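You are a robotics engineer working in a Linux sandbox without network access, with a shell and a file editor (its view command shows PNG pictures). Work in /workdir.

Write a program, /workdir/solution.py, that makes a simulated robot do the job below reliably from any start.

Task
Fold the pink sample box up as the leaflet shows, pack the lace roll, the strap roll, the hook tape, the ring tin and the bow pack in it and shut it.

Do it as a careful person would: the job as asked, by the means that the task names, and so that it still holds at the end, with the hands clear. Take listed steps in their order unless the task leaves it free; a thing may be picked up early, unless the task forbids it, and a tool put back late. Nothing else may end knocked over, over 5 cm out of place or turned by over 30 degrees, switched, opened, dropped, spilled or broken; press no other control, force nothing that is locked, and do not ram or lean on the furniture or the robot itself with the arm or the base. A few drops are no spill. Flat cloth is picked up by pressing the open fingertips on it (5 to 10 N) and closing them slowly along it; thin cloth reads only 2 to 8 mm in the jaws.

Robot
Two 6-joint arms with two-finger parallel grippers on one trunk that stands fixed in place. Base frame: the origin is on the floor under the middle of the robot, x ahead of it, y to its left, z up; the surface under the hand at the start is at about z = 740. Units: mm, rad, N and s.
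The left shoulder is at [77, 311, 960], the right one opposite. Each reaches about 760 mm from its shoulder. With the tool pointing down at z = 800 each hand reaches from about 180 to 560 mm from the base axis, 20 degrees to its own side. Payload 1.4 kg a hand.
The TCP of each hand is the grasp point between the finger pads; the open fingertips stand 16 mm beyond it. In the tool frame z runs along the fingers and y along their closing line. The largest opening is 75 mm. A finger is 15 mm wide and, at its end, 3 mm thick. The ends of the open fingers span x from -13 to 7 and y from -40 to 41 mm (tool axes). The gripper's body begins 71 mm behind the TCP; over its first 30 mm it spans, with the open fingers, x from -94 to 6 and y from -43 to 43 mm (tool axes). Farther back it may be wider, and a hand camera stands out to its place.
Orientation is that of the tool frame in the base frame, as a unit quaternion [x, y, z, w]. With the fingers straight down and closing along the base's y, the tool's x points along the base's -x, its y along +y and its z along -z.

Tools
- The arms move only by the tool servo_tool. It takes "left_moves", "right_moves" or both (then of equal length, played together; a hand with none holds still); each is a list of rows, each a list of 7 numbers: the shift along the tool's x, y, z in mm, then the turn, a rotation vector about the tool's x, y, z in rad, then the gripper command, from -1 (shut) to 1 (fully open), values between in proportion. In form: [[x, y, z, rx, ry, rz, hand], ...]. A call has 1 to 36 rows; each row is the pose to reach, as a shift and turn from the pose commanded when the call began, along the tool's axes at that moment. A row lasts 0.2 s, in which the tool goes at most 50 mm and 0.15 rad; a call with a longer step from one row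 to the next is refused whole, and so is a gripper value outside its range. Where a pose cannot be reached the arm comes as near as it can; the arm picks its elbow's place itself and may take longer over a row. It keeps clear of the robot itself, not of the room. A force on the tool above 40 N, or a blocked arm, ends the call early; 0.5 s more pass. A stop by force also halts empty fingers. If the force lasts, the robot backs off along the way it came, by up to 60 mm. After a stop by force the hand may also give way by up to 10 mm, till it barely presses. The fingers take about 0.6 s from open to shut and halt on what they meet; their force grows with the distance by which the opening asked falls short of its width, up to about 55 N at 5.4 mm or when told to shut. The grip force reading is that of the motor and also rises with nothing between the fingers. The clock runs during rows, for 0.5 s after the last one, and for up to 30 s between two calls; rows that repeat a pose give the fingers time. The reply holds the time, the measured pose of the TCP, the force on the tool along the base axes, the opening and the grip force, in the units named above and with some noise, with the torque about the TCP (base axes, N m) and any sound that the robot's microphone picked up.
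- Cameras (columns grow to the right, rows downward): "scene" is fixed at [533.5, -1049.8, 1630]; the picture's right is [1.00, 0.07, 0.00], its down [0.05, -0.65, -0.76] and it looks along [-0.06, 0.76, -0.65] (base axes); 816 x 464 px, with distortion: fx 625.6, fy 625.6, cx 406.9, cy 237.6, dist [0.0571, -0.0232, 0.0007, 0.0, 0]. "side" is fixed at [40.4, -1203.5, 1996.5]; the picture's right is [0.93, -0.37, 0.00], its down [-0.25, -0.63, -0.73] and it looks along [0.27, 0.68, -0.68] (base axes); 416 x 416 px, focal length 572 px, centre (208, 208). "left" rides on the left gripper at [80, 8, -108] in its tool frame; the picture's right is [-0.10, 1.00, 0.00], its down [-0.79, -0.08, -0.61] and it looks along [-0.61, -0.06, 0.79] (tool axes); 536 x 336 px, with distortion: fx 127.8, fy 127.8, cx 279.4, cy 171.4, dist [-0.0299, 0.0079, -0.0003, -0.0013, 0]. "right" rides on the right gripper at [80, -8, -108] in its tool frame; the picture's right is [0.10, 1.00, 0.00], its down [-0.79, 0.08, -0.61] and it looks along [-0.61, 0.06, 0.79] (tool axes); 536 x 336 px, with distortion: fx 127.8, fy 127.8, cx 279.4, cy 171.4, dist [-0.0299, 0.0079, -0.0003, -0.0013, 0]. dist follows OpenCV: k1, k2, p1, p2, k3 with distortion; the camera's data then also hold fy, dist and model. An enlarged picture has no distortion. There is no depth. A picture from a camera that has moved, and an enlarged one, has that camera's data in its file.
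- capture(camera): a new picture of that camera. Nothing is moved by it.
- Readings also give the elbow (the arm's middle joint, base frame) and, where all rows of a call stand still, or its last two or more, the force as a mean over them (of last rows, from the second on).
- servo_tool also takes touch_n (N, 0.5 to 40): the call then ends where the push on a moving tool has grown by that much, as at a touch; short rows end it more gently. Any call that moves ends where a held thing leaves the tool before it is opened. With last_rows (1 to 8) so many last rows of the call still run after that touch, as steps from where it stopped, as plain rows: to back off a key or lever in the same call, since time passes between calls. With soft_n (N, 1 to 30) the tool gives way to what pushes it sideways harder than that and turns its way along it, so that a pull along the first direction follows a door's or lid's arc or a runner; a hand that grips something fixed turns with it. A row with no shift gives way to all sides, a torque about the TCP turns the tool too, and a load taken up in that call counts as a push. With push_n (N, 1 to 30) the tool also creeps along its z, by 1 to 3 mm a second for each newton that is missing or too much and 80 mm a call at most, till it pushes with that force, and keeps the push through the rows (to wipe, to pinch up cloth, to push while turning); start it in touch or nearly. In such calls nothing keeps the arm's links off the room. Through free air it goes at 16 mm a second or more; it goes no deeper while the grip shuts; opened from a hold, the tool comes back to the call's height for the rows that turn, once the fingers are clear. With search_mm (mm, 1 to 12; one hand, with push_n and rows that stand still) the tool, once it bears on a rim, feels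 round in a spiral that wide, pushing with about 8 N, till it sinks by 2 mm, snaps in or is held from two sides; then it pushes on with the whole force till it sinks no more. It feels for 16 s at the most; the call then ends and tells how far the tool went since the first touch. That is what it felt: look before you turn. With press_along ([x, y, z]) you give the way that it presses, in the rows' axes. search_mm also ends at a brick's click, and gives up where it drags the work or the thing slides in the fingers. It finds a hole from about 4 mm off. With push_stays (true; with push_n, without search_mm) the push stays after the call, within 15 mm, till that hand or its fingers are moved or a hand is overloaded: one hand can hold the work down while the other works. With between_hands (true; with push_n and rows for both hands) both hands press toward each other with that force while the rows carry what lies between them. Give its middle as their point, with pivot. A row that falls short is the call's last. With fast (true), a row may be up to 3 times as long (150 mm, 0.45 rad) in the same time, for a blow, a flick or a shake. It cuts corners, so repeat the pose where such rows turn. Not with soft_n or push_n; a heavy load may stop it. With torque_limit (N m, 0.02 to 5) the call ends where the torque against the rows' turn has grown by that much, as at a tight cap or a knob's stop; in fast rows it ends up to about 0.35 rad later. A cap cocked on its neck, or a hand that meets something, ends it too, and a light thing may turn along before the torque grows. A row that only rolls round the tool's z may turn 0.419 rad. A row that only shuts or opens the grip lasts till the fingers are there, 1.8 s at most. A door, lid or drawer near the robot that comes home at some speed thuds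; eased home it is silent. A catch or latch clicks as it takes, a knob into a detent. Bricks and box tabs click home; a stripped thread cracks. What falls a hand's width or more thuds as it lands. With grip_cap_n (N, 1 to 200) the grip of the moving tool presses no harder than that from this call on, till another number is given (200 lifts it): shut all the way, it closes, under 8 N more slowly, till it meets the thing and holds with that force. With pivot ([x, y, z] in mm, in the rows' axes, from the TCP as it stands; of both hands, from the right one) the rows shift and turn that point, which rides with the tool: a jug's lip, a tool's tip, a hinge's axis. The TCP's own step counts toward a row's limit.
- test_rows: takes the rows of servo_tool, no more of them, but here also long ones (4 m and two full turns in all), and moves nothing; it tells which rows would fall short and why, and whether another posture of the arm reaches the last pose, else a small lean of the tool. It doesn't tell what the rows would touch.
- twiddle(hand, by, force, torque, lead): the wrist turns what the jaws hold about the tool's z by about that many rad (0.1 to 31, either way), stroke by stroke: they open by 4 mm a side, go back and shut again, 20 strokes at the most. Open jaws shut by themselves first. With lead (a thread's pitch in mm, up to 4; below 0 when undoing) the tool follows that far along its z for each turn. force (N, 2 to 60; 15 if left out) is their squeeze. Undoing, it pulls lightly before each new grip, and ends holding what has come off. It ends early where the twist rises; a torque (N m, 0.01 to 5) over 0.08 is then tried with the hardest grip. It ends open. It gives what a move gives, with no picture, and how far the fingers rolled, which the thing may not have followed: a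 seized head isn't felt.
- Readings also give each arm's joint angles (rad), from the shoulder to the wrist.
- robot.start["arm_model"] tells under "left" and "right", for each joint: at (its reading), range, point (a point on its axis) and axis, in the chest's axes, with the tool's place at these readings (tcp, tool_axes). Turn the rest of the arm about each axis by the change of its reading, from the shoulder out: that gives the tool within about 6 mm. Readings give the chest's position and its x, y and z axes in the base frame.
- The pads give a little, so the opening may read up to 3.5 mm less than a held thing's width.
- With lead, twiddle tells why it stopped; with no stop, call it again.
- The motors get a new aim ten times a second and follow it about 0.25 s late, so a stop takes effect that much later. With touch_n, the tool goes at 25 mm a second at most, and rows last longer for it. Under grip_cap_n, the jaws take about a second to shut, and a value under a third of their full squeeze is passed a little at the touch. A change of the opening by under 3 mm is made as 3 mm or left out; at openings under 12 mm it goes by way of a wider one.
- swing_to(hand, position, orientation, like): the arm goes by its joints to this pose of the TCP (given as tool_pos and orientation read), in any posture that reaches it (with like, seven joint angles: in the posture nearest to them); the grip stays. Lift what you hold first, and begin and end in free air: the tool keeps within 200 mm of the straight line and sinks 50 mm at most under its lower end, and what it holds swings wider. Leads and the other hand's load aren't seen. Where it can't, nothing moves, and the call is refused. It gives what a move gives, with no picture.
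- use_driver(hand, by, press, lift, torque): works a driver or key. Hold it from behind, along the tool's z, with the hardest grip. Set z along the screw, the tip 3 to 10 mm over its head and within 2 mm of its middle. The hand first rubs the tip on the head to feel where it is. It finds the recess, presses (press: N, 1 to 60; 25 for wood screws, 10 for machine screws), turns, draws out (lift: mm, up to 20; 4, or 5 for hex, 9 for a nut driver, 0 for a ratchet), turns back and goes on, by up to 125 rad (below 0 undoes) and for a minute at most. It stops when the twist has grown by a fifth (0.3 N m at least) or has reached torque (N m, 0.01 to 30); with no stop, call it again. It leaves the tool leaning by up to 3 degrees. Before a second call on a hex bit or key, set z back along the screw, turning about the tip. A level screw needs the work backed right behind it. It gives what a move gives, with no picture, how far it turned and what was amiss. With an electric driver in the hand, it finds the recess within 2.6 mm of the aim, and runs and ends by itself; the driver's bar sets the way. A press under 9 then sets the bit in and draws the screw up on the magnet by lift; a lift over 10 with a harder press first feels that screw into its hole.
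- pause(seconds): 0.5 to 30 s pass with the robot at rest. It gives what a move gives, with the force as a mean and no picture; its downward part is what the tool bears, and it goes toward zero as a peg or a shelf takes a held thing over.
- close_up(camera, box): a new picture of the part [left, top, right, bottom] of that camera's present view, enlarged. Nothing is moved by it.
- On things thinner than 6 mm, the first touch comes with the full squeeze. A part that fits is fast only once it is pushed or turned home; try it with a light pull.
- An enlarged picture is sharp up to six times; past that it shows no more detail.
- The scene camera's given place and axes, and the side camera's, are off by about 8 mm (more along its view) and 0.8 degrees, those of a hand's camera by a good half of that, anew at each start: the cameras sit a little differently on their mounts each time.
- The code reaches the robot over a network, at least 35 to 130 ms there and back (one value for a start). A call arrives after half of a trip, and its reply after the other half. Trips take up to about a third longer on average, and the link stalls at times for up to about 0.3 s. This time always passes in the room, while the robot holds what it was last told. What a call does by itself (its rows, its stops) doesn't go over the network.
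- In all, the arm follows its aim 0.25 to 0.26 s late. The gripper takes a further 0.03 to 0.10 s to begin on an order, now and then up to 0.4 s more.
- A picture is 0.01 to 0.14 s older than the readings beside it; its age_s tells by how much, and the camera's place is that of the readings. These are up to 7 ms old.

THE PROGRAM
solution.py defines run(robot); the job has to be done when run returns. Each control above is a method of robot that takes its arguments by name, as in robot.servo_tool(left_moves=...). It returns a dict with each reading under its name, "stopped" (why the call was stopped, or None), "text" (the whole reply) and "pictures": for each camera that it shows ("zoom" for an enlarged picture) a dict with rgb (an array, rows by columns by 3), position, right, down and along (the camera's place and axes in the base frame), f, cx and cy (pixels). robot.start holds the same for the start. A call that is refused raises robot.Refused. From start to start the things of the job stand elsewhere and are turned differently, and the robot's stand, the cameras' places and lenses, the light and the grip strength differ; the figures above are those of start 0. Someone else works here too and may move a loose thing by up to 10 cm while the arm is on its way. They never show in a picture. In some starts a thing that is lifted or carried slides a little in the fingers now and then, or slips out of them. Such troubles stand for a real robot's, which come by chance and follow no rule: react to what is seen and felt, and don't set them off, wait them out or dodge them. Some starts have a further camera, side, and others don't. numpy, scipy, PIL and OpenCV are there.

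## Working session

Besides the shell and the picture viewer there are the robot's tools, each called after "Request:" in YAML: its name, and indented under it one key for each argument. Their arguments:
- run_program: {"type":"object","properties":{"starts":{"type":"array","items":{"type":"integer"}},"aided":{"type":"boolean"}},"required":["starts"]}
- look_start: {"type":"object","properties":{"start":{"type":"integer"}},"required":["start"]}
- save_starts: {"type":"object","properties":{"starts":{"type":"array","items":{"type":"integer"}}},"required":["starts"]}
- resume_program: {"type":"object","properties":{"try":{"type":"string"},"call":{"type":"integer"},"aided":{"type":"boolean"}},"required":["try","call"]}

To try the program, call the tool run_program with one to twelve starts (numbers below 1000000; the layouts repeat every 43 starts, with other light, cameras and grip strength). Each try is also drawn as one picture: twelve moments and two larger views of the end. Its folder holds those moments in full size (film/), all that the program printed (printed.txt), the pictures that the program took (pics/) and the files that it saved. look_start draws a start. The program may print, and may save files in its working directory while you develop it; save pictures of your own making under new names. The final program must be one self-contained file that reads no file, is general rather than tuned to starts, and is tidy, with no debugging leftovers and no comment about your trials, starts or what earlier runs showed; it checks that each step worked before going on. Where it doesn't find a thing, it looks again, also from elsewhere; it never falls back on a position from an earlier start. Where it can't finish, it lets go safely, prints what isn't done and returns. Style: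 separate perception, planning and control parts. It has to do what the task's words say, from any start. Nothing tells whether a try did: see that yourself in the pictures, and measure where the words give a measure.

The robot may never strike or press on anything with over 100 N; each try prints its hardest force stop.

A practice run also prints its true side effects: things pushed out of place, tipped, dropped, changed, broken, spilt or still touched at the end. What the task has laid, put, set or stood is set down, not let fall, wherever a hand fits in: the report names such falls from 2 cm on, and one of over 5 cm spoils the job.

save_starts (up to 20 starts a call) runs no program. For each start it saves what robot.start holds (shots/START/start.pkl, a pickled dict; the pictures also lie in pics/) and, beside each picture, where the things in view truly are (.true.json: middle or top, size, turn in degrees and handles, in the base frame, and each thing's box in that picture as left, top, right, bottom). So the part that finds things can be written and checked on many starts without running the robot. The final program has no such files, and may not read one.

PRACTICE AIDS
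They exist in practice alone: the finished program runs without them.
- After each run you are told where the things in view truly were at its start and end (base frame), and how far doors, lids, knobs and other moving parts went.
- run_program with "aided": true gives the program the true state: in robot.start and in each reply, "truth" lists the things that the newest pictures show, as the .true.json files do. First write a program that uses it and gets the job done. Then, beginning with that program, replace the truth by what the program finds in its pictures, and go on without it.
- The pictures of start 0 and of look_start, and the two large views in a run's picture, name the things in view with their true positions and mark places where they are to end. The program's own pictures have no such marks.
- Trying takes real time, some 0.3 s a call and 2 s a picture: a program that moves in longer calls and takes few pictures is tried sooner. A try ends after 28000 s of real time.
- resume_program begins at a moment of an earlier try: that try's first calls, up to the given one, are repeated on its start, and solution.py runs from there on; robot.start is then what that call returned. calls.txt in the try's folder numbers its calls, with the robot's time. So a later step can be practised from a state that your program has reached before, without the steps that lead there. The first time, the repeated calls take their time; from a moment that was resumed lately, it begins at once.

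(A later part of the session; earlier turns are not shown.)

```bash
cd /workdir; python3 w/lg.py 99 64 | grep -v "^[0-9]* [0-9]* [lr] tip" | cut -c1-300
```

```text
##### 099_start64

97 things lace roll - 0.78; strap roll - 0.82; hook tape - 0.81; ring tin - 0.74; bow pack - 0.91
97 best_place from cost 4.7: (array([350., 0.]), -175) ['hook tape', 'ring tin', 'bow pack'] 1s
97 >> transfer Grasp(r L0 T100) Grasp(r L0 T80) cost 1.6 [ 292. -238.] -> [ 420. -378.] [-93. 570.] [0.92 hook tape - moved [2. 1.]] [0.93 hook tape - moved [2. 2.]]
113 >> transfer Grasp(r L0 T100) Grasp(r L0 T80) cost 1.8 [ 446. -139.] -> [ 540. -378.] [-213. 580.] [0.80 ring tin - moved [1.5 4.5]] [0.83 ring tin - moved [ 2.5 -0.5]]
130 >> transfer Grasp(l L24 T80) Grasp(l L24 T90) cost 5 [ 205. -219.] -> [360. 462.] [-104. -272.] [0.80 bow pack - moved [ 2.8 -0.2]] [0.86 bow pack - moved [2.8 1.8]]
151 >> drag Hold(l L0 (0, 0) T30 t0) cost 0..
163 >> drag Hold(l L0 (0, 0) T0 t0) cost 0..
174 >> drag Hold(l L0 (0, 0) T0 t0) cost 0..
185 >> drag Hold(l L0 (0, 0) T0 t0) cost 0..
196 >> raise_panel (r left side -1 L6 A56) 55 128 cost 5.8.
205 NOTE ['stopped in row 3 (right hand): the force on the tool passed its limit at 40 N (the readings are from after the stop); the commanded pose is now the measured one']
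205 TROUBLE a move fell short: stopped in row 3 (right hand): the force on the tool passed its limit at 40 N (th
235 things lace roll - 0.78; strap roll - 0.79; hook tape - 0.74; ring tin - 0.44; bow pack - 0.83
235 best_place from cost 6: (array([350., 40.]), 178) [] 1s
235 >> drag Hold(r L0 (0, 100) T0 t0) cost -0.3..
247 >> raise_panel (l left side 1 L6 A-56) 55 128 cost 5.. d3s15p128 61.4/10 31.4/0;. d3s16p128 61.4/12 50.2/6;. d3s18p128 skidded 55.8/12; {ls=13}
290 best_place from cost 5.3: (array([350., 80.]), 179) [] 1s
290 >> drag Hold(r L0 (0, 100) T0 t0) cost -0.3 {ls=17}.
302 >> drag Hold(r L0 (0, 50) T30 t0) cost -0.3..
313 >> drag Hold(l L0 (0, 50) T270 t0) cost -0.3 {ls=20}.
326 >> raise_panel (l left side 1 L6 A-28) 55 128 cost 1.
340 NOTE ['stopped in row 6 (left hand): the arm was blocked (hand on something outside); the commanded pose is now the measured one']
340 TROUBLE a move fell short: stopped in row 6 (left hand): the arm was blocked (hand on something outside); th
368 things lace roll - 0.78; strap roll - 0.80; hook tape - 0.73; ring tin - 0.44; bow pack - 0.84
368 >> raise_panel (l left side 1 L6 A-28) 55 128 cost 0.9. {ls=51} d2s16p128 reached 58.1/9 30.4/0 19.5/0; {ls=63} d2s16p128 reached 51.8/2 25.1/0 24.8/0;.
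399 >> crease Overfold(l left side 1 L8 A0) 88 cost 0.8. {ls=77 lfe=1}.. {ls=82}.
437 >> crease Overfold(l left side 1 L8 A0) 88 cost 0.5.. {ls=84 lbe=-4}...
481 best_place from cost 27.3: (array([350., 130.]), 150) [] 2s
481 >> draw Clasp(l left side 1 L0 A0) cost 0 {lfe=-2}.
493 >> raise_panel (l right side 1 L12 A56) 55 128 cost 1. {rs=9} d3s16p128 66.0/14 38.0/0; {rs=25 ls=81} d2s18p128 61.7/11 39.6/15;
524 NOTE ['stopped in row 7 (left hand): the held thing left the tool; the commanded pose is now the measured one'] {rs=49} d2s18p128 62.7/11 33.7/12 21.4/3; {lbe=-1}
533 >> raise_panel (l right side 1 L0 A56) 55 128 cost 0.1. {rs=67} d2s18p128 reached 52.5/2 24.4/0 24.1/0;.
551 >> crease Overfold(l right side 1 L0 A0) 88 cost 0. {rs=80}....
592 >> crease Overfold(l right side 1 L0 A28) 88 cost -0. {rs=83}..
623 NOTE ['stopped in row 10 (left hand): the held thing left the tool; the commanded pose is now the measured one']..
636 >> fold_ear Roll(l right front ear -1 L0 first=0) Hold(r L12 (-40, 160) T0 t0) cost 0.3.. {rs=85 rfe=80}
663 best_place from cost 5.4: (array([370., 40.]), -170) [] 12s
663 >> draw Clasp(l left side 1 L-20 A0) cost 0 {ls=85}.
681 >> fold_ear Roll(l left front ear 1 L0 first=0) Hold(r L0 (-40, 240) T90 t0) cost 0.. {lfe=83}
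708 >> fold_ear Roll(r left back ear 1 L0 first=0) Hold(l L12 (40, -150) T60 t0) cost 0.4 {lbe=-4}.
729 NOTE ['stopped in row 1 (right hand): the force on the tool passed its limit at 40 N (the readings are from after the stop); the commanded pose is now the measured one']
729 TROUBLE a move fell short: stopped in row 1 (right hand): the force on the tool passed its limit at 40 N (th
761 things lace roll - 0.79; strap roll - 0.80; hook tape - 0.74; ring tin - 0.43; bow pack - 0.83
761 >> fold_ear Roll(r right back ear -1 L0 first=20) Hold(l L0 (-40, -150) T0 t0) cost 0.7.. {rbe=86}
787 >> raise_panel (l wall top 1 L0 A-14) 20 100 cost 0. {wt=8} d3s18p100 reached 65.7/15 50.8/0; {wt=13} d3s19p100 reached 65.0/14 52.5/4; {wt=19} d2s19p100 65.0/15 51.5/5; {wt=22} d2s19p100 reached 64.0/14 51.2/6 43.2/13;.
835 best_place from cost 4.2: stay [] 6s
835 >> lock_front RollOver(l front wall 1 L0 A-20) Hold(r L24 (0, 35) T300 t-12) cost 4.2.. {fw=86 wt=84 iw=10 rfe=95 lfe=95}
861 NOTE ['stopped in row 1 (left hand): the held thing left the tool; the commanded pose is now the measured one'] <click, click> {fw=89 iw=96 rs=89 rfe=84 ls=88 lfe=90}.
884 >> raise_panel (r lid flap -1 L0 A28) 56 101.87878787878788 cost 0.2.. d3s19p102 reached 50.8/15 33.0/0;. d3s19p102 reached 52.8/14 32.3/0; {lf=19} d3s19p102 reached 52.1/12 35.3/4;. d2s19p102 skidded 46.2/10;.
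933 >> raise_panel (r lid flap -1 L0 A28) 56 101.87878787878788 cost -0 {rbe=89} {lf=32} d2s18p102 reached 55.1/11 33.7/0 33.7/0; {lf=51} d2s18p102 reached 47.9/7 33.0/0 33.0/0; {lf=60} d2s18p113 reached 47.9/2 26.4/0 26.1/0;.
975 best_place from cost 26.8: (array([350., 0.]), -160) [] 3s
975 >> draw Clasp(l front wall 1 L0 A0) cost 0. {rbe=86}
989 >> raise_panel (r right lid wing -1 L6 A-12.5) 55 128 cost 1.. d3s18p128 reached 56.4/7 19.8/0;. d3s19p128 skidded 49.2/4;. d4s18p128 skidded 45.5/8; {lf=57}
1025 >> raise_panel (r right lid wing -1 L12 A-12.5) 55 128 cost 1.1. {lf=54} d3s16p128 reached 55.4/7 19.5/0;. d3s18p128 skidded 31.7/2; {lf=51} d4s16p128 skidded 46.2/9; {lf=49} {rfe=80} {rbe=89}
1071 best_place from cost 0.3: (array([370., 0.]), -170) [] 5s
1071 >> draw Clasp(l front wall 1 L0 A0) cost -0.1 {rfe=77} {rbe=86}
1085 >> raise_panel (r lid flap -1 L0 A56) 56 101.87878787878788 cost 0.1. {lf=61} d2s14p102 reached 51.2/0 33.3/0 33.0/0;.
1107 best_place from cost 4.4: (array([390., 0.]), -160) [] 2s
1107 >> draw Clasp(l front wall 1 L0 A0) cost -0.1 {rfe=81}.
1122 >> raise_panel (r right lid wing -1 L12 A0) 55 128 cost 1.4.. d3s14p128 reached 58.4/7 21.1/0; {lf=58} d3s16p128 reached 51.8/9 20.1/0;. d3s18p128 skidded 35.0/19; {lf=49 rbe=90} {rfe=77}.
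1169 >> raise_panel (r lid flap -1 L6 A56) 56 101.87878787878788 cost 0.7. {lf=62} d2s16p102 reached 36.0/1 34.6/0 34.6/0;.
1189 >> raise_panel (r right lid wing -1 L0 A12.5) 55 128 cost 1.2.. d3s16p128 reached 57.8/10 21.1/0;. d3s18p128 reached 55.1/10 20.5/0; {rlw=3} d3s19p128 skidded 33.7/8;.
1226 best_place from cost 0.7: (array([410., 0.]), -170) [] 2s
1226 >> draw Clasp(l right side -1 L0 A0) cost -0.1 {rfe=74 lfe=82}.
1242 >> raise_panel (r right lid wing -1 L6 A-12.5) 55 128 cost 1.2.. d3s18p128 reached 57.4/8 19.8/0; {rlw=17} d3s19p128 reached 54.5/3 20.8/0; {lf=58 rlw=12} d2s19p128 reached 54.5/3 21.1/0 20.8/0; {lf=54 rlw=3 ls=86}
1283 best_place from cost 16.1: (array([350., 0.]), -160) [] 2s
1283 >> draw Clasp(l right side -1 L10 A0) cost -0.2 {rfe=80}.
1296 >> raise_panel (r right lid wing -1 L12 A-12.5) 55 128 cost 0.9.. d3s19p128 reached 54.1/7 20.8/0; {lf=52} d3s19p128 reached 53.8/8 19.5/0;. d3s19p128 skidded 40.6/2; {lf=49 rfe=77} {lf=59 rlw=-0 ls=91} {lf=49 ls=88}
1345 best_place from cost 0.3: (array([370., 0.]), -170) [] 5s
1345 >> draw Clasp(l front wall 1 L0 A0) cost -0.2 {rfe=73 rbe=86}.
1360 >> raise_panel (r lid flap -1 L0 A56) 56 101.87878787878788 cost 0. {lf=61} d2s18p102 reached 46.9/1 34.3/0 34.3/0; {rbe=89}
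1380 FAILED bending up the right lid wing Trouble('it does not stay as it should')
```

```bash
cd /workdir; wc -l n/*.py; ls w | head -80; ps aux | grep -c python; free -m; nproc
```

```text
   121 n/a_geom.py
   277 n/b_model.py
   661 n/c_see.py
   217 n/d_control.py
   473 n/e_moves.py
   348 n/e_plan.py
   470 n/f_skills.py
   312 n/g_job.py
  2879 total
a.png
base.py
blank.png
build.sh
cal0.pkl
cam.py
cam0.py
col.py
draw.py
e1.py
e10.py
e11.py
e12.py
e2.py
e3.py
e4.py
e5.py
e6.py
e7.py
e75.py
e76.py
e77.py
e78.py
e79.py
e8.py
e80.py
e81.py
e82.py
e83.py
e84.py
e85.py
e9.py
e96.py
e97.py
ed.py
fit0.py
from_lock.py
hist.py
last.sh
layouts.json
leaf.png
lg.py
lids.py
m.png
m2.png
maps.py
maps2.py
mk.py
mock.py
mock16.txt
mock8.txt
mocks
mocks.sh
mont.py
n_78
n_82
n_86
n_96
n_98
n_99
n_before78
n_before_job
o1.py
o1.txt
o2.py
o2.txt
o3.py
o4.py
o5.py
o6.py
o7.py
o8.py
o9.py
ov.py
peeps.py
practice.py
prim.py
q1.py
q2.py
q3.py
2
               total        used        free      shared  buff/cache   available
Mem:            3984         382        3501          13         346        3602
Swap:              0           0           0
2
```

```bash
cd /workdir; cat n/e_plan.py
```

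```text
# ---------------------------------------------------------------------------
# Planning: the choice among hand poses, and ways between them
# ---------------------------------------------------------------------------

MAX_LEAD = 135          # how far a command may lie beyond the tool before the arm counts as blocked
UNFIT = 10              # a cost from which on a move is not made


def trunk_gap(balls):
    """Distance of a hand from the trunk and the plate that carries the shoulders."""
    hand = balls[..., :len(GUARD_BALLS) + 2, :]
    return np.min(length(np.maximum(np.abs(hand[..., :3] - [30, 0, 620]) - [120, 420, 305], 0)) - hand[..., 3], -1)


def mutual_gap(first, second):
    """The least distance from each set of balls in `first` (..., ball, 4) to the set `second`."""
    a, b = first[..., :3], second[:, :3]
    squares = np.sum(a * a, -1)[..., None] + np.sum(b * b, -1) - 2 * a @ b.T
    return np.min(np.min(np.sqrt(np.maximum(squares, 0)) - second[:, 3], -1) - first[..., 3], -1)


def shortfall(value, enough, least, pinch=0):
    """0 from `enough` up, 1 at `least`, dear for so much less as will do at a pinch, and steeply more below that."""
    lack = np.maximum(0.0, (enough - value) / (enough - least))
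    return lack ** 2 + np.where(value < least - pinch, 10 * lack, 2.0 * (lack > 1))


def arms_flaw(first, second):
    return 2 * shortfall(mutual_gap(first, second), 50, 12, 7)


def skid_flaw(arm, tools, edges):
    """The standing finger is apt to skid when the edge to be lifted points away from the shoulder."""
    outward = np.sum(unit(tools[:, :2, 3] - arm.kin.origin[:2]) * edges[:, :2], 1)
    return np.clip((58 - np.arccos(np.clip(outward, -1, 1)) / DEG) / 13, 0, 2) ** 2


class Stage:
    """An aim, the box as it is at that moment, the panels that the fingers may touch, and the way to an edge that they lift."""

    def __init__(self, aim, carton, touching=(), width=None, margin=0, edge=(0, 0, 0)):
        self.aim, self.carton, self.touching, self.margin, self.edge = aim, carton, touching, margin, edge
        self.width = aim.width if width is None else width


class Sketch:
    """Stages as arrays, with how near each brings the hand to the card."""

    def __init__(self, stages):
        self.tools, self.tips, self.forces = (np.array([getattr(s.aim, key) for s in stages]) for key in ("tool", "tip", "force"))
        self.frames, self.edges = np.array([s.carton.frames for s in stages]), np.array([s.edge for s in stages])
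        self.hands = hand_balls([stage.width for stage in stages])
        balls = np.concatenate([carry(self.tools[:, None], self.hands[..., :3]), self.hands[..., 3:]], -1)
        gaps = card_gaps(self.frames, balls) - np.array([stage.margin for stage in stages])[:, None, None]
        fingers = len(FINGER_BALLS)
        touched = np.array([[name in stage.touching for name in NAMES] for stage in stages])
        self.card = np.maximum(shortfall(gaps[..., fingers:].min((1, 2)), 20, 2),
                               shortfall((gaps[..., :fingers].min(2) + 1000 * touched).min(1), 8, 1))


class Need:
    """The variants of a move for one hand, and perhaps of a helping move for the other, in one state of the box."""

    def __init__(self, carton, moves, helpers=()):
        self.place = carton.place
        self.moves, self.helpers = (self.sketched(group, carton) for group in (moves, helpers))

    @staticmethod
    def sketched(moves, carton):
        groups = {arm: list(group) for arm, group in itertools.groupby(moves, lambda move: move.arm)}
        return {arm: (group, Sketch([stage for move in group for stage in move.stages(carton)])) for arm, group in groups.items()}


def parking(arm):
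    return pose(frame([0.25, 0, -1], x=-X), [250, 420 * arm.sign, 970])


def lookouts(arm):
    """Poses from which the hand's camera overlooks the table."""
    return [pose(frame([lean, 0, -1], x=-X), [x, y * arm.sign, z])
            for x, y, z, lean in ((300, 230, 1030, 0.1), (390, 270, 1020, 0.6), (390, 150, 990, 0.3), (370, 420, 1000, 0.4))]


class Planner:
    FLAWS = "reach", "lead", "skid", "card", "table", "support", "furniture", "things", "trunk", "arms"

    def __init__(self, room, arms):
        self.room, self.arms = room, arms
        self.random, self.whim = np.random.default_rng(0), 0        # with some whim, a move that has failed is not chosen for ever

    def other(self, arm):
        return self.arms[arm is self.arms[0]]

    @staticmethod
    def envelope(arm):
        """The arm's guard envelope where it is, and where it is commanded to be."""
        return arm.kin.balls(np.array([arm.q, arm.wanted]), GUARD_BALLS).reshape(-1, 4)

    def flaws(self, arm, sketch, other=None, spare=(), motion=np.eye(4)):
        """For each stage (moved along with the box) a row of its FLAWS, and the arm's guard envelope there."""
        room, fingers, links = self.room, len(FINGER_BALLS), len(LINK_BALLS)
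        tools, forces = motion @ sketch.tools, sketch.forces @ motion[:3, :3].T
        rest, margin = arm.joints(tools)
        flaws, guards = np.zeros((len(tools), len(self.FLAWS))), np.zeros((len(tools), 2 * (len(GUARD_BALLS) + links), 4))
        flaws[:, 0] = shortfall(margin, 0.3, 0.02)
        some = margin > -0.02
        if some.any():
            tools, forces, tips, rest = tools[some], forces[some], sketch.tips[some], rest[some]
            ordered = arm.pushing(rest, tips, forces)[0]
            lead = length(arm.kin.forward(ordered)[:, :3, 3] - arm.kin.forward(rest)[:, :3, 3])
            balls = arm.kin.balls(arm.kin.solve(tools)[0], sketch.hands[some])
            envelopes = [arm.kin.balls(q, GUARD_BALLS) for q in (rest, ordered)]
            guards[some] = np.concatenate(envelopes, 1)
            flaws[some, 1:] = np.stack([
                1.5 * shortfall(-lead, -70, -MAX_LEAD) + shortfall(arm.kin.margin(ordered), 0.1, 0.01) * (lead > 1),
                skid_flaw(arm, tools, sketch.edges[some] @ motion[:3, :3].T),
                sketch.card[some] + shortfall(card_gaps(motion @ sketch.frames[some], balls[:, -links:]).min((1, 2)), 20, 2),
                shortfall(np.min(balls[:, fingers:, 2] - balls[:, fingers:, 3], 1) - room.height, 25, 6),
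                shortfall(carry(tools, tips)[:, 0] - room.near_edge, 25, 8) * (forces[:, 2] < -8),
                shortfall(np.minimum(room.leaflet_gaps(balls), room.shelf_gaps(balls)).min(1), 30, 8, 4),
                shortfall(room.thing_gaps(balls, spare).min(1), 12, 2),
                shortfall(np.minimum(*map(trunk_gap, envelopes)), 45, 15, 5),
                0 * lead if other is None else arms_flaw(guards[some], other)], 1)
        return flaws, guards

    def rate(self, arm, moves, sketch, *more):
        """(cost, move, guard envelope, flaws) for the variants of a move, cheapest first."""
        flaws, guards = self.flaws(arm, sketch, *more)
        worst = flaws.reshape(len(moves), -1, len(self.FLAWS)).max(1)
        costs = worst.sum(1) + [move.dislike for move in moves] + self.whim * self.random.uniform(-0.5, 0.5, len(moves))
        return sorted(zip(costs, moves, guards.reshape(len(moves), -1, 4), worst), key=lambda entry: entry[0])

    def alone(self, need, spare=(), motion=np.eye(4)):
        """The variants of a move for one hand, rated with the other one parked."""
        rated = []
        for arm, group in need.moves.items():
            idle = self.other(arm)
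            rated += self.rate(arm, *group, idle.kin.balls(idle.joints(parking(idle))[0], GUARD_BALLS), spare, motion)
        return sorted(rated, key=lambda entry: entry[0])

    def meet(self, need, spare=(), place=None):
        """The least cost at which a need is met (with the box at another place), and the move and helper for it."""
        motion = np.eye(4) if place is None else place @ inverse(need.place)
        if not need.helpers:
            return *self.alone(need, spare, motion)[0][:2], None
        best = UNFIT, None, None
        for arm, group in need.moves.items():
            moves = [entry for entry in self.rate(arm, *group, None, spare, motion) if entry[0] < best[0]]
            if moves:
                helpers = self.rate(self.other(arm), *need.helpers[self.other(arm)], None, spare, motion)
                costs, guards = (np.array([entry[k] for entry in helpers]) for k in (0, 2))
                for cost, move, swept, _ in moves:
                    left = np.flatnonzero(cost + costs < best[0])
                    for stride in (5, 3, 1):        # a few of the balls are enough to rule most helpers out
                        totals = cost + costs[left] + arms_flaw(guards[left, ::stride], swept[::stride])
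                        left, totals = left[totals < best[0]], totals[totals < best[0]]
                    if len(left):
                        best = totals.min(), move, helpers[left[totals.argmin()]][1]
        return best

    # -- taking things from place to place --

    def holds(self, carton, thing, place, plays, kinds=None, skews=(0,)):
        """The cheapest fit grasp of each kind (or of some kinds) on a thing at a place, with its cost."""
        hands = [hand for hand in itertools.product(self.arms, Grasp.LEANS) if kinds is None or any(kind[:2] == hand for kind in kinds)]
        found = {}
        for cost, grasp, _, _ in self.alone(Grasp.need(hands, carton, thing, place, plays, skews), [thing]):
            if cost < UNFIT and (kinds is None or grasp.kind in kinds):
                found.setdefault(grasp.kind, (cost, grasp))
        return found

    def grasps(self, carton, thing, places, skews=(0,)):
        """The least cost of taking a thing to one of some places (each with its dislike), and the two grasps for it."""
        picks, best = self.holds(carton, thing, thing.place, Grasp.PICKING, skews=skews), (UNFIT, None, None)
        for place, dislike in sorted(places, key=lambda entry: entry[1]):
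            kinds = [kind for kind, (cost, _) in picks.items() if dislike + cost < best[0]]
            for kind, (cost, grasp) in self.holds(carton, thing, place, Grasp.SETTING, kinds).items():
                if dislike + cost + picks[kind][0] < best[0]:
                    best = dislike + cost + picks[kind][0], picks[kind][1], grasp
        return best

    def relay(self, carton, thing, direct):
        """Grasps to a place on the table from which packing costs less than directly, or that is nearer to the packing hand."""
        puts, places, taker = {}, [], roles(self.arms, carton, -Y)[0]
        for slot, dislike in slots(carton, thing, self.room.things):
            for kind, (cost, _) in self.holds(carton, thing, slot, Grasp.SETTING).items():
                puts[kind] = min(puts.get(kind, UNFIT), dislike + cost)
        for place, dislike in free_spots(self, thing, [carton] * 2, 40, taker):
            picks = self.holds(carton, thing, place, Grasp.PICKING[:1], puts)
            onward = min([cost + puts[kind] for kind, (cost, _) in picks.items()], default=UNFIT)
            if onward < direct - 1 or stretch(taker, place[:3, 3]) < stretch(taker, thing.place[:3, 3]) - 0.7:
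                places.append((place, dislike / 2 + np.clip(onward - 1, 0, 3.5)))
        return self.grasps(carton, thing, places, Grasp.SKEWS)

    # -- where to work on the box --

    def sweep(self, carton, place):
        """The box on its way to a place."""
        return [carton.placed(between(carton.place, place, share)) for share in np.linspace(0, 1, 7)]

    def berth(self, centres, radius, sweep):
        """How much room things at these places have to spare beside the box, on its way and at its end."""
        balls = np.c_[centres[:, :2], np.full(len(centres), self.room.height + 10), np.full(len(centres), radius)]
        gaps = card_gaps(np.array([carton.frames for carton in sweep]), balls).min(1)
        return np.minimum(gaps[1:].min(0) - 14, gaps[-1] - 40)

    def in_the_way(self, sweep):
        return [thing for thing in self.room.loose_things if self.berth(thing.place[None, :3, 3], thing.radius, sweep)[0] < 0]

    def overhang(self, place, on_table):
        """By how much the box is too near the table's edge: with its base, if all that has to lie on it, else with its middle."""
        return self.room.near_edge - (Carton(place).corners("base")[:, 0].min() if on_table else place[0, 3] - 55)

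    def passable(self, sweep, on_table):
        """Whether the box stays clear of the leaflet on its way, and ends well on the table."""
        gaps = self.room.leaflet_gaps(np.array([np.c_[edge_points(step), np.zeros(len(EDGES))] for step in sweep])).min(1)
        return gaps[-1] >= 20 and gaps.min() >= min(15, gaps[0] - 1) and self.overhang(sweep[-1].place, on_table) <= -15

    def place_beside(self, carton, thing):
        """A place near by where the box is less in the way of picking up a thing, if there is one."""
        def cost(place):
            picks = self.holds(carton.placed(place), thing, thing.place, Grasp.PICKING)
            return min([cost for cost, _ in picks.values()], default=UNFIT)

        best = cost(carton.place) - 1, None
        for distance, angle in itertools.product((55, 110), np.arange(8) * np.pi / 4):
            sweep = self.sweep(carton, shifted(carton.place, distance * heading(angle)))
            if self.passable(sweep, True) and not self.in_the_way(sweep):
                best = min(best, (cost(sweep[-1].place) + distance / 100, sweep[-1].place), key=lambda entry: entry[0])
        return best[1]

    def best_place(self, carton, needs, on_table, may_turn, unrest):
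        """Where the first need is met and, as far as can be, the later ones; the things that are in the way there.

        `unrest` is the dislike of leaving the box about where it is.
        """
        x, y, yaw = *carton.place[:2, 3], yaw_of(carton.place)
        side = 1 if np.cos(yaw) < 0 else -1
        yaws = (90 + side * (90 + np.arange(-40, 41, 10))) * DEG if may_turn else [yaw]
        places = [level(x, side * y, self.room.height, yaw) for x in range(350, 531, 20) for y in (0, 40, 80, 130) for yaw in yaws]
        candidates = []
        for place in [carton.place] + places:
            sweep = self.sweep(carton, place)
            effort = 0 if place is carton.place else 0.8 + length(place[:2, 3] - [x, y]) / 300 + abs(wrapped(yaw_of(place) - yaw)) / 2
            if self.passable(sweep, on_table) if effort else self.overhang(place, on_table) <= 0:
                things = self.in_the_way(sweep)
                candidates.append((effort + 0.4 * len(things) + unrest * (effort < 0.95), place, things))
        best = np.inf, None, None
        for cost, place, things in sorted(candidates, key=lambda candidate: candidate[0]):
            for index, need in enumerate(needs):
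                if cost < best[0]:
                    more = self.meet(need, things, place)[0]
                    cost += 0.6 * min(more, 3.5) if index else 1.5 * more if more < UNFIT else np.inf
            if cost < best[0]:
                best = cost, place, things
        return best[1:]

    # -- ways through the air --

    def risks(self, tools):
        """For each pose of an open hand, the dislike of being near where the box may be after all."""
        hand = hand_balls(75)
        balls = np.insert(carry(tools[:, None], hand[:, :3]), 3, hand[:, 3], -1)
        gaps = [card_gaps(carton.frames, balls).min((1, 2)) for carton in self.room.rivals]
        return np.minimum(shortfall(np.min(gaps + [np.full(len(tools), np.inf)], 0), 25, 2), 2.5)

    def raised(self, arm, tool, height):
        """Joints within reach that have the fingertips about this high over the table, or higher."""
        lift = max(0, self.room.height + height - apply(tool, TIP)[2])
        return arm.kin.within(arm.joints(shifted(tool, Z * lift))[0], 0.03)

    def ways(self, arm, start, goal, height):
        """Joint waypoints from over one pose to over another, each way with its dislike."""
        first, last = self.raised(arm, start, height), self.raised(arm, goal, height)
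        yield 0, [first, last]
        middle = arm.pose_at((first + last) / 2)
        aside = cross(Z, unit(goal[:3, 3] - start[:3, 3] + 1e-3 * Y))
        for shift in (90, -90, 170, -170):
            yield abs(shift) / 600, [first, self.raised(arm, shifted(middle, aside * shift), height), last]
        yield 0.2, [first, np.r_[first[:5], last[5]], last]
        yield 0.3, [first, np.r_[last[:5], first[5]], last]
        yield 0.5, [first] + [np.r_[q[0], -0.1, 1.3, 1.2, np.pi / 2, q[5]] for q in (first, last)] + [last]

    def route(self, arm, aim, carton, load=None):
        """The best way to over an aim, clear of the box, the room and the other arm. A load is carried low."""
        best, least, other = None, np.inf, self.envelope(self.other(arm))
        rim = None if load is None else apply(inverse(arm.aim.tool), load.corners())
        for height in (85, 130, 200, 270) if load is None else (25, 50, 70, 130, 180, 225):
            for cost, way in self.ways(arm, arm.aim.tool, aim.tool, height):
                cost += height / (500 if load is None else 150)
                if cost > least:
                    continue
                tools = arm.pose_at(np.vstack([np.linspace(a, b, 3 + int(25 * np.abs(b - a).max())) for a, b in zip(way, way[1:])]))
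                stages = [Stage(Aim(tool), carton, width=aim.width if load is None else arm.width) for tool in tools]
                cost += self.flaws(arm, Sketch(stages), other, [load])[0].max(0)[1:].sum()
                low = carry(tools, TIP)[:, 2].min() - self.room.height
                if load is None:
                    cost += shortfall(low, 70, 45) + self.risks(tools[::2]).max()
                else:
                    balls = np.pad(carry(tools[:, None], rim), ((0, 0), (0, 0), (0, 1)))
                    gap = min(card_gaps(carton.frames, balls).min(), self.room.thing_gaps(balls, [load]).min(),
                              self.room.leaflet_gaps(balls).min(), balls[..., 2].min() - self.room.height)
                    cost += shortfall(gap, 16, 8) + 1.5 * (balls[..., 0].mean(1).min() < self.room.near_edge + 5)
                if cost < least:
                    best, least = way, cost
        return best, least

    def viewpoints(self, camera, carton, points, heights):
        """Clear poses for a hand, and the share of some points that its camera has in view from each."""
        arm, random, tools = camera.arm, np.random.default_rng(0), []
        for _ in range(900):
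            down = -Z + np.r_[random.uniform(-0.65, 0.65, 2), 0]
            point = [random.uniform(300, 560), arm.sign * random.uniform(-100, 280), self.room.height + random.uniform(*heights)]
            tools.append(aim_tip(frame(down, x=heading(random.uniform(-np.pi, np.pi))), np.array(point)).tool)
        shares = np.array([camera.put(tool).in_clear_field(points).mean() for tool in tools])
        tools, shares = np.array(tools)[shares > 0.4], shares[shares > 0.4]
        flaws = self.flaws(arm, Sketch([Stage(Aim(tool), carton, width=75) for tool in tools]), self.envelope(self.other(arm)))[0]
        return tools[flaws.sum(1) < 0.1], shares[flaws.sum(1) < 0.1]

    def inspection_pose(self, camera, carton, names, elsewhere):
        """A pose, not far from the hand's present one, from which the inner faces of some panels and the rest of the box show."""
        arm, points = camera.arm, edge_points(carton)
        wanted = points[np.isin(EDGES[:, 0], [index for index, name in enumerate(NAMES) if any(hangs_on(name, n) for n in names)])]
        tools, shares = self.viewpoints(camera, carton, np.vstack([points[::6], np.resize(wanted, (50, 3))]), (85, 230))
        if not len(tools):
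            return arm.aim.tool
        eyes = np.array([camera.put(tool).camera[:3, 3] for tool in tools])
        costs = length(eyes - wanted.mean(0)) / 200 + length(arm.joints(tools)[0] - arm.q) / 3 - 5 * shares + self.risks(tools)
        costs += np.maximum(0, 130 - length(eyes[:, None] - points).min(1)) / 40
        costs += 3 * elsewhere * (length(eyes - camera.put(arm.true()).camera[:3, 3]) < 90)
        if carton.folds[names[0]] > 40:
            facing = unit(eyes - carton.corners(names[0]).mean(0)) @ carton.frame(names[0])[:3, 2]
            costs += 4 * np.maximum(0, np.abs(facing - 0.55) - 0.25)
        return tools[costs.argmin()]

    def sighting_poses(self, camera, blank, count):
        """Varied poses from which a hand's camera sees much of the blank's outline, the highest first."""
        arm, tools = camera.arm, self.viewpoints(camera, blank, edge_points(blank), (75, 150))[0]
        joints, chosen = arm.joints(tools)[0], [int(tools[:, 2, 3].argmax())]
        apart = length((joints[:, None] - joints) * [1.5, 1.5, 1.5, 1, 1, 0.4])
        while len(chosen) < count:
            chosen.append(int(apart[chosen].min(0).argmax()))
        order = [chosen.pop(0)]
        while chosen:
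            order.append(chosen.pop(int(apart[order[-1], chosen].argmin())))
        return tools[order]
```

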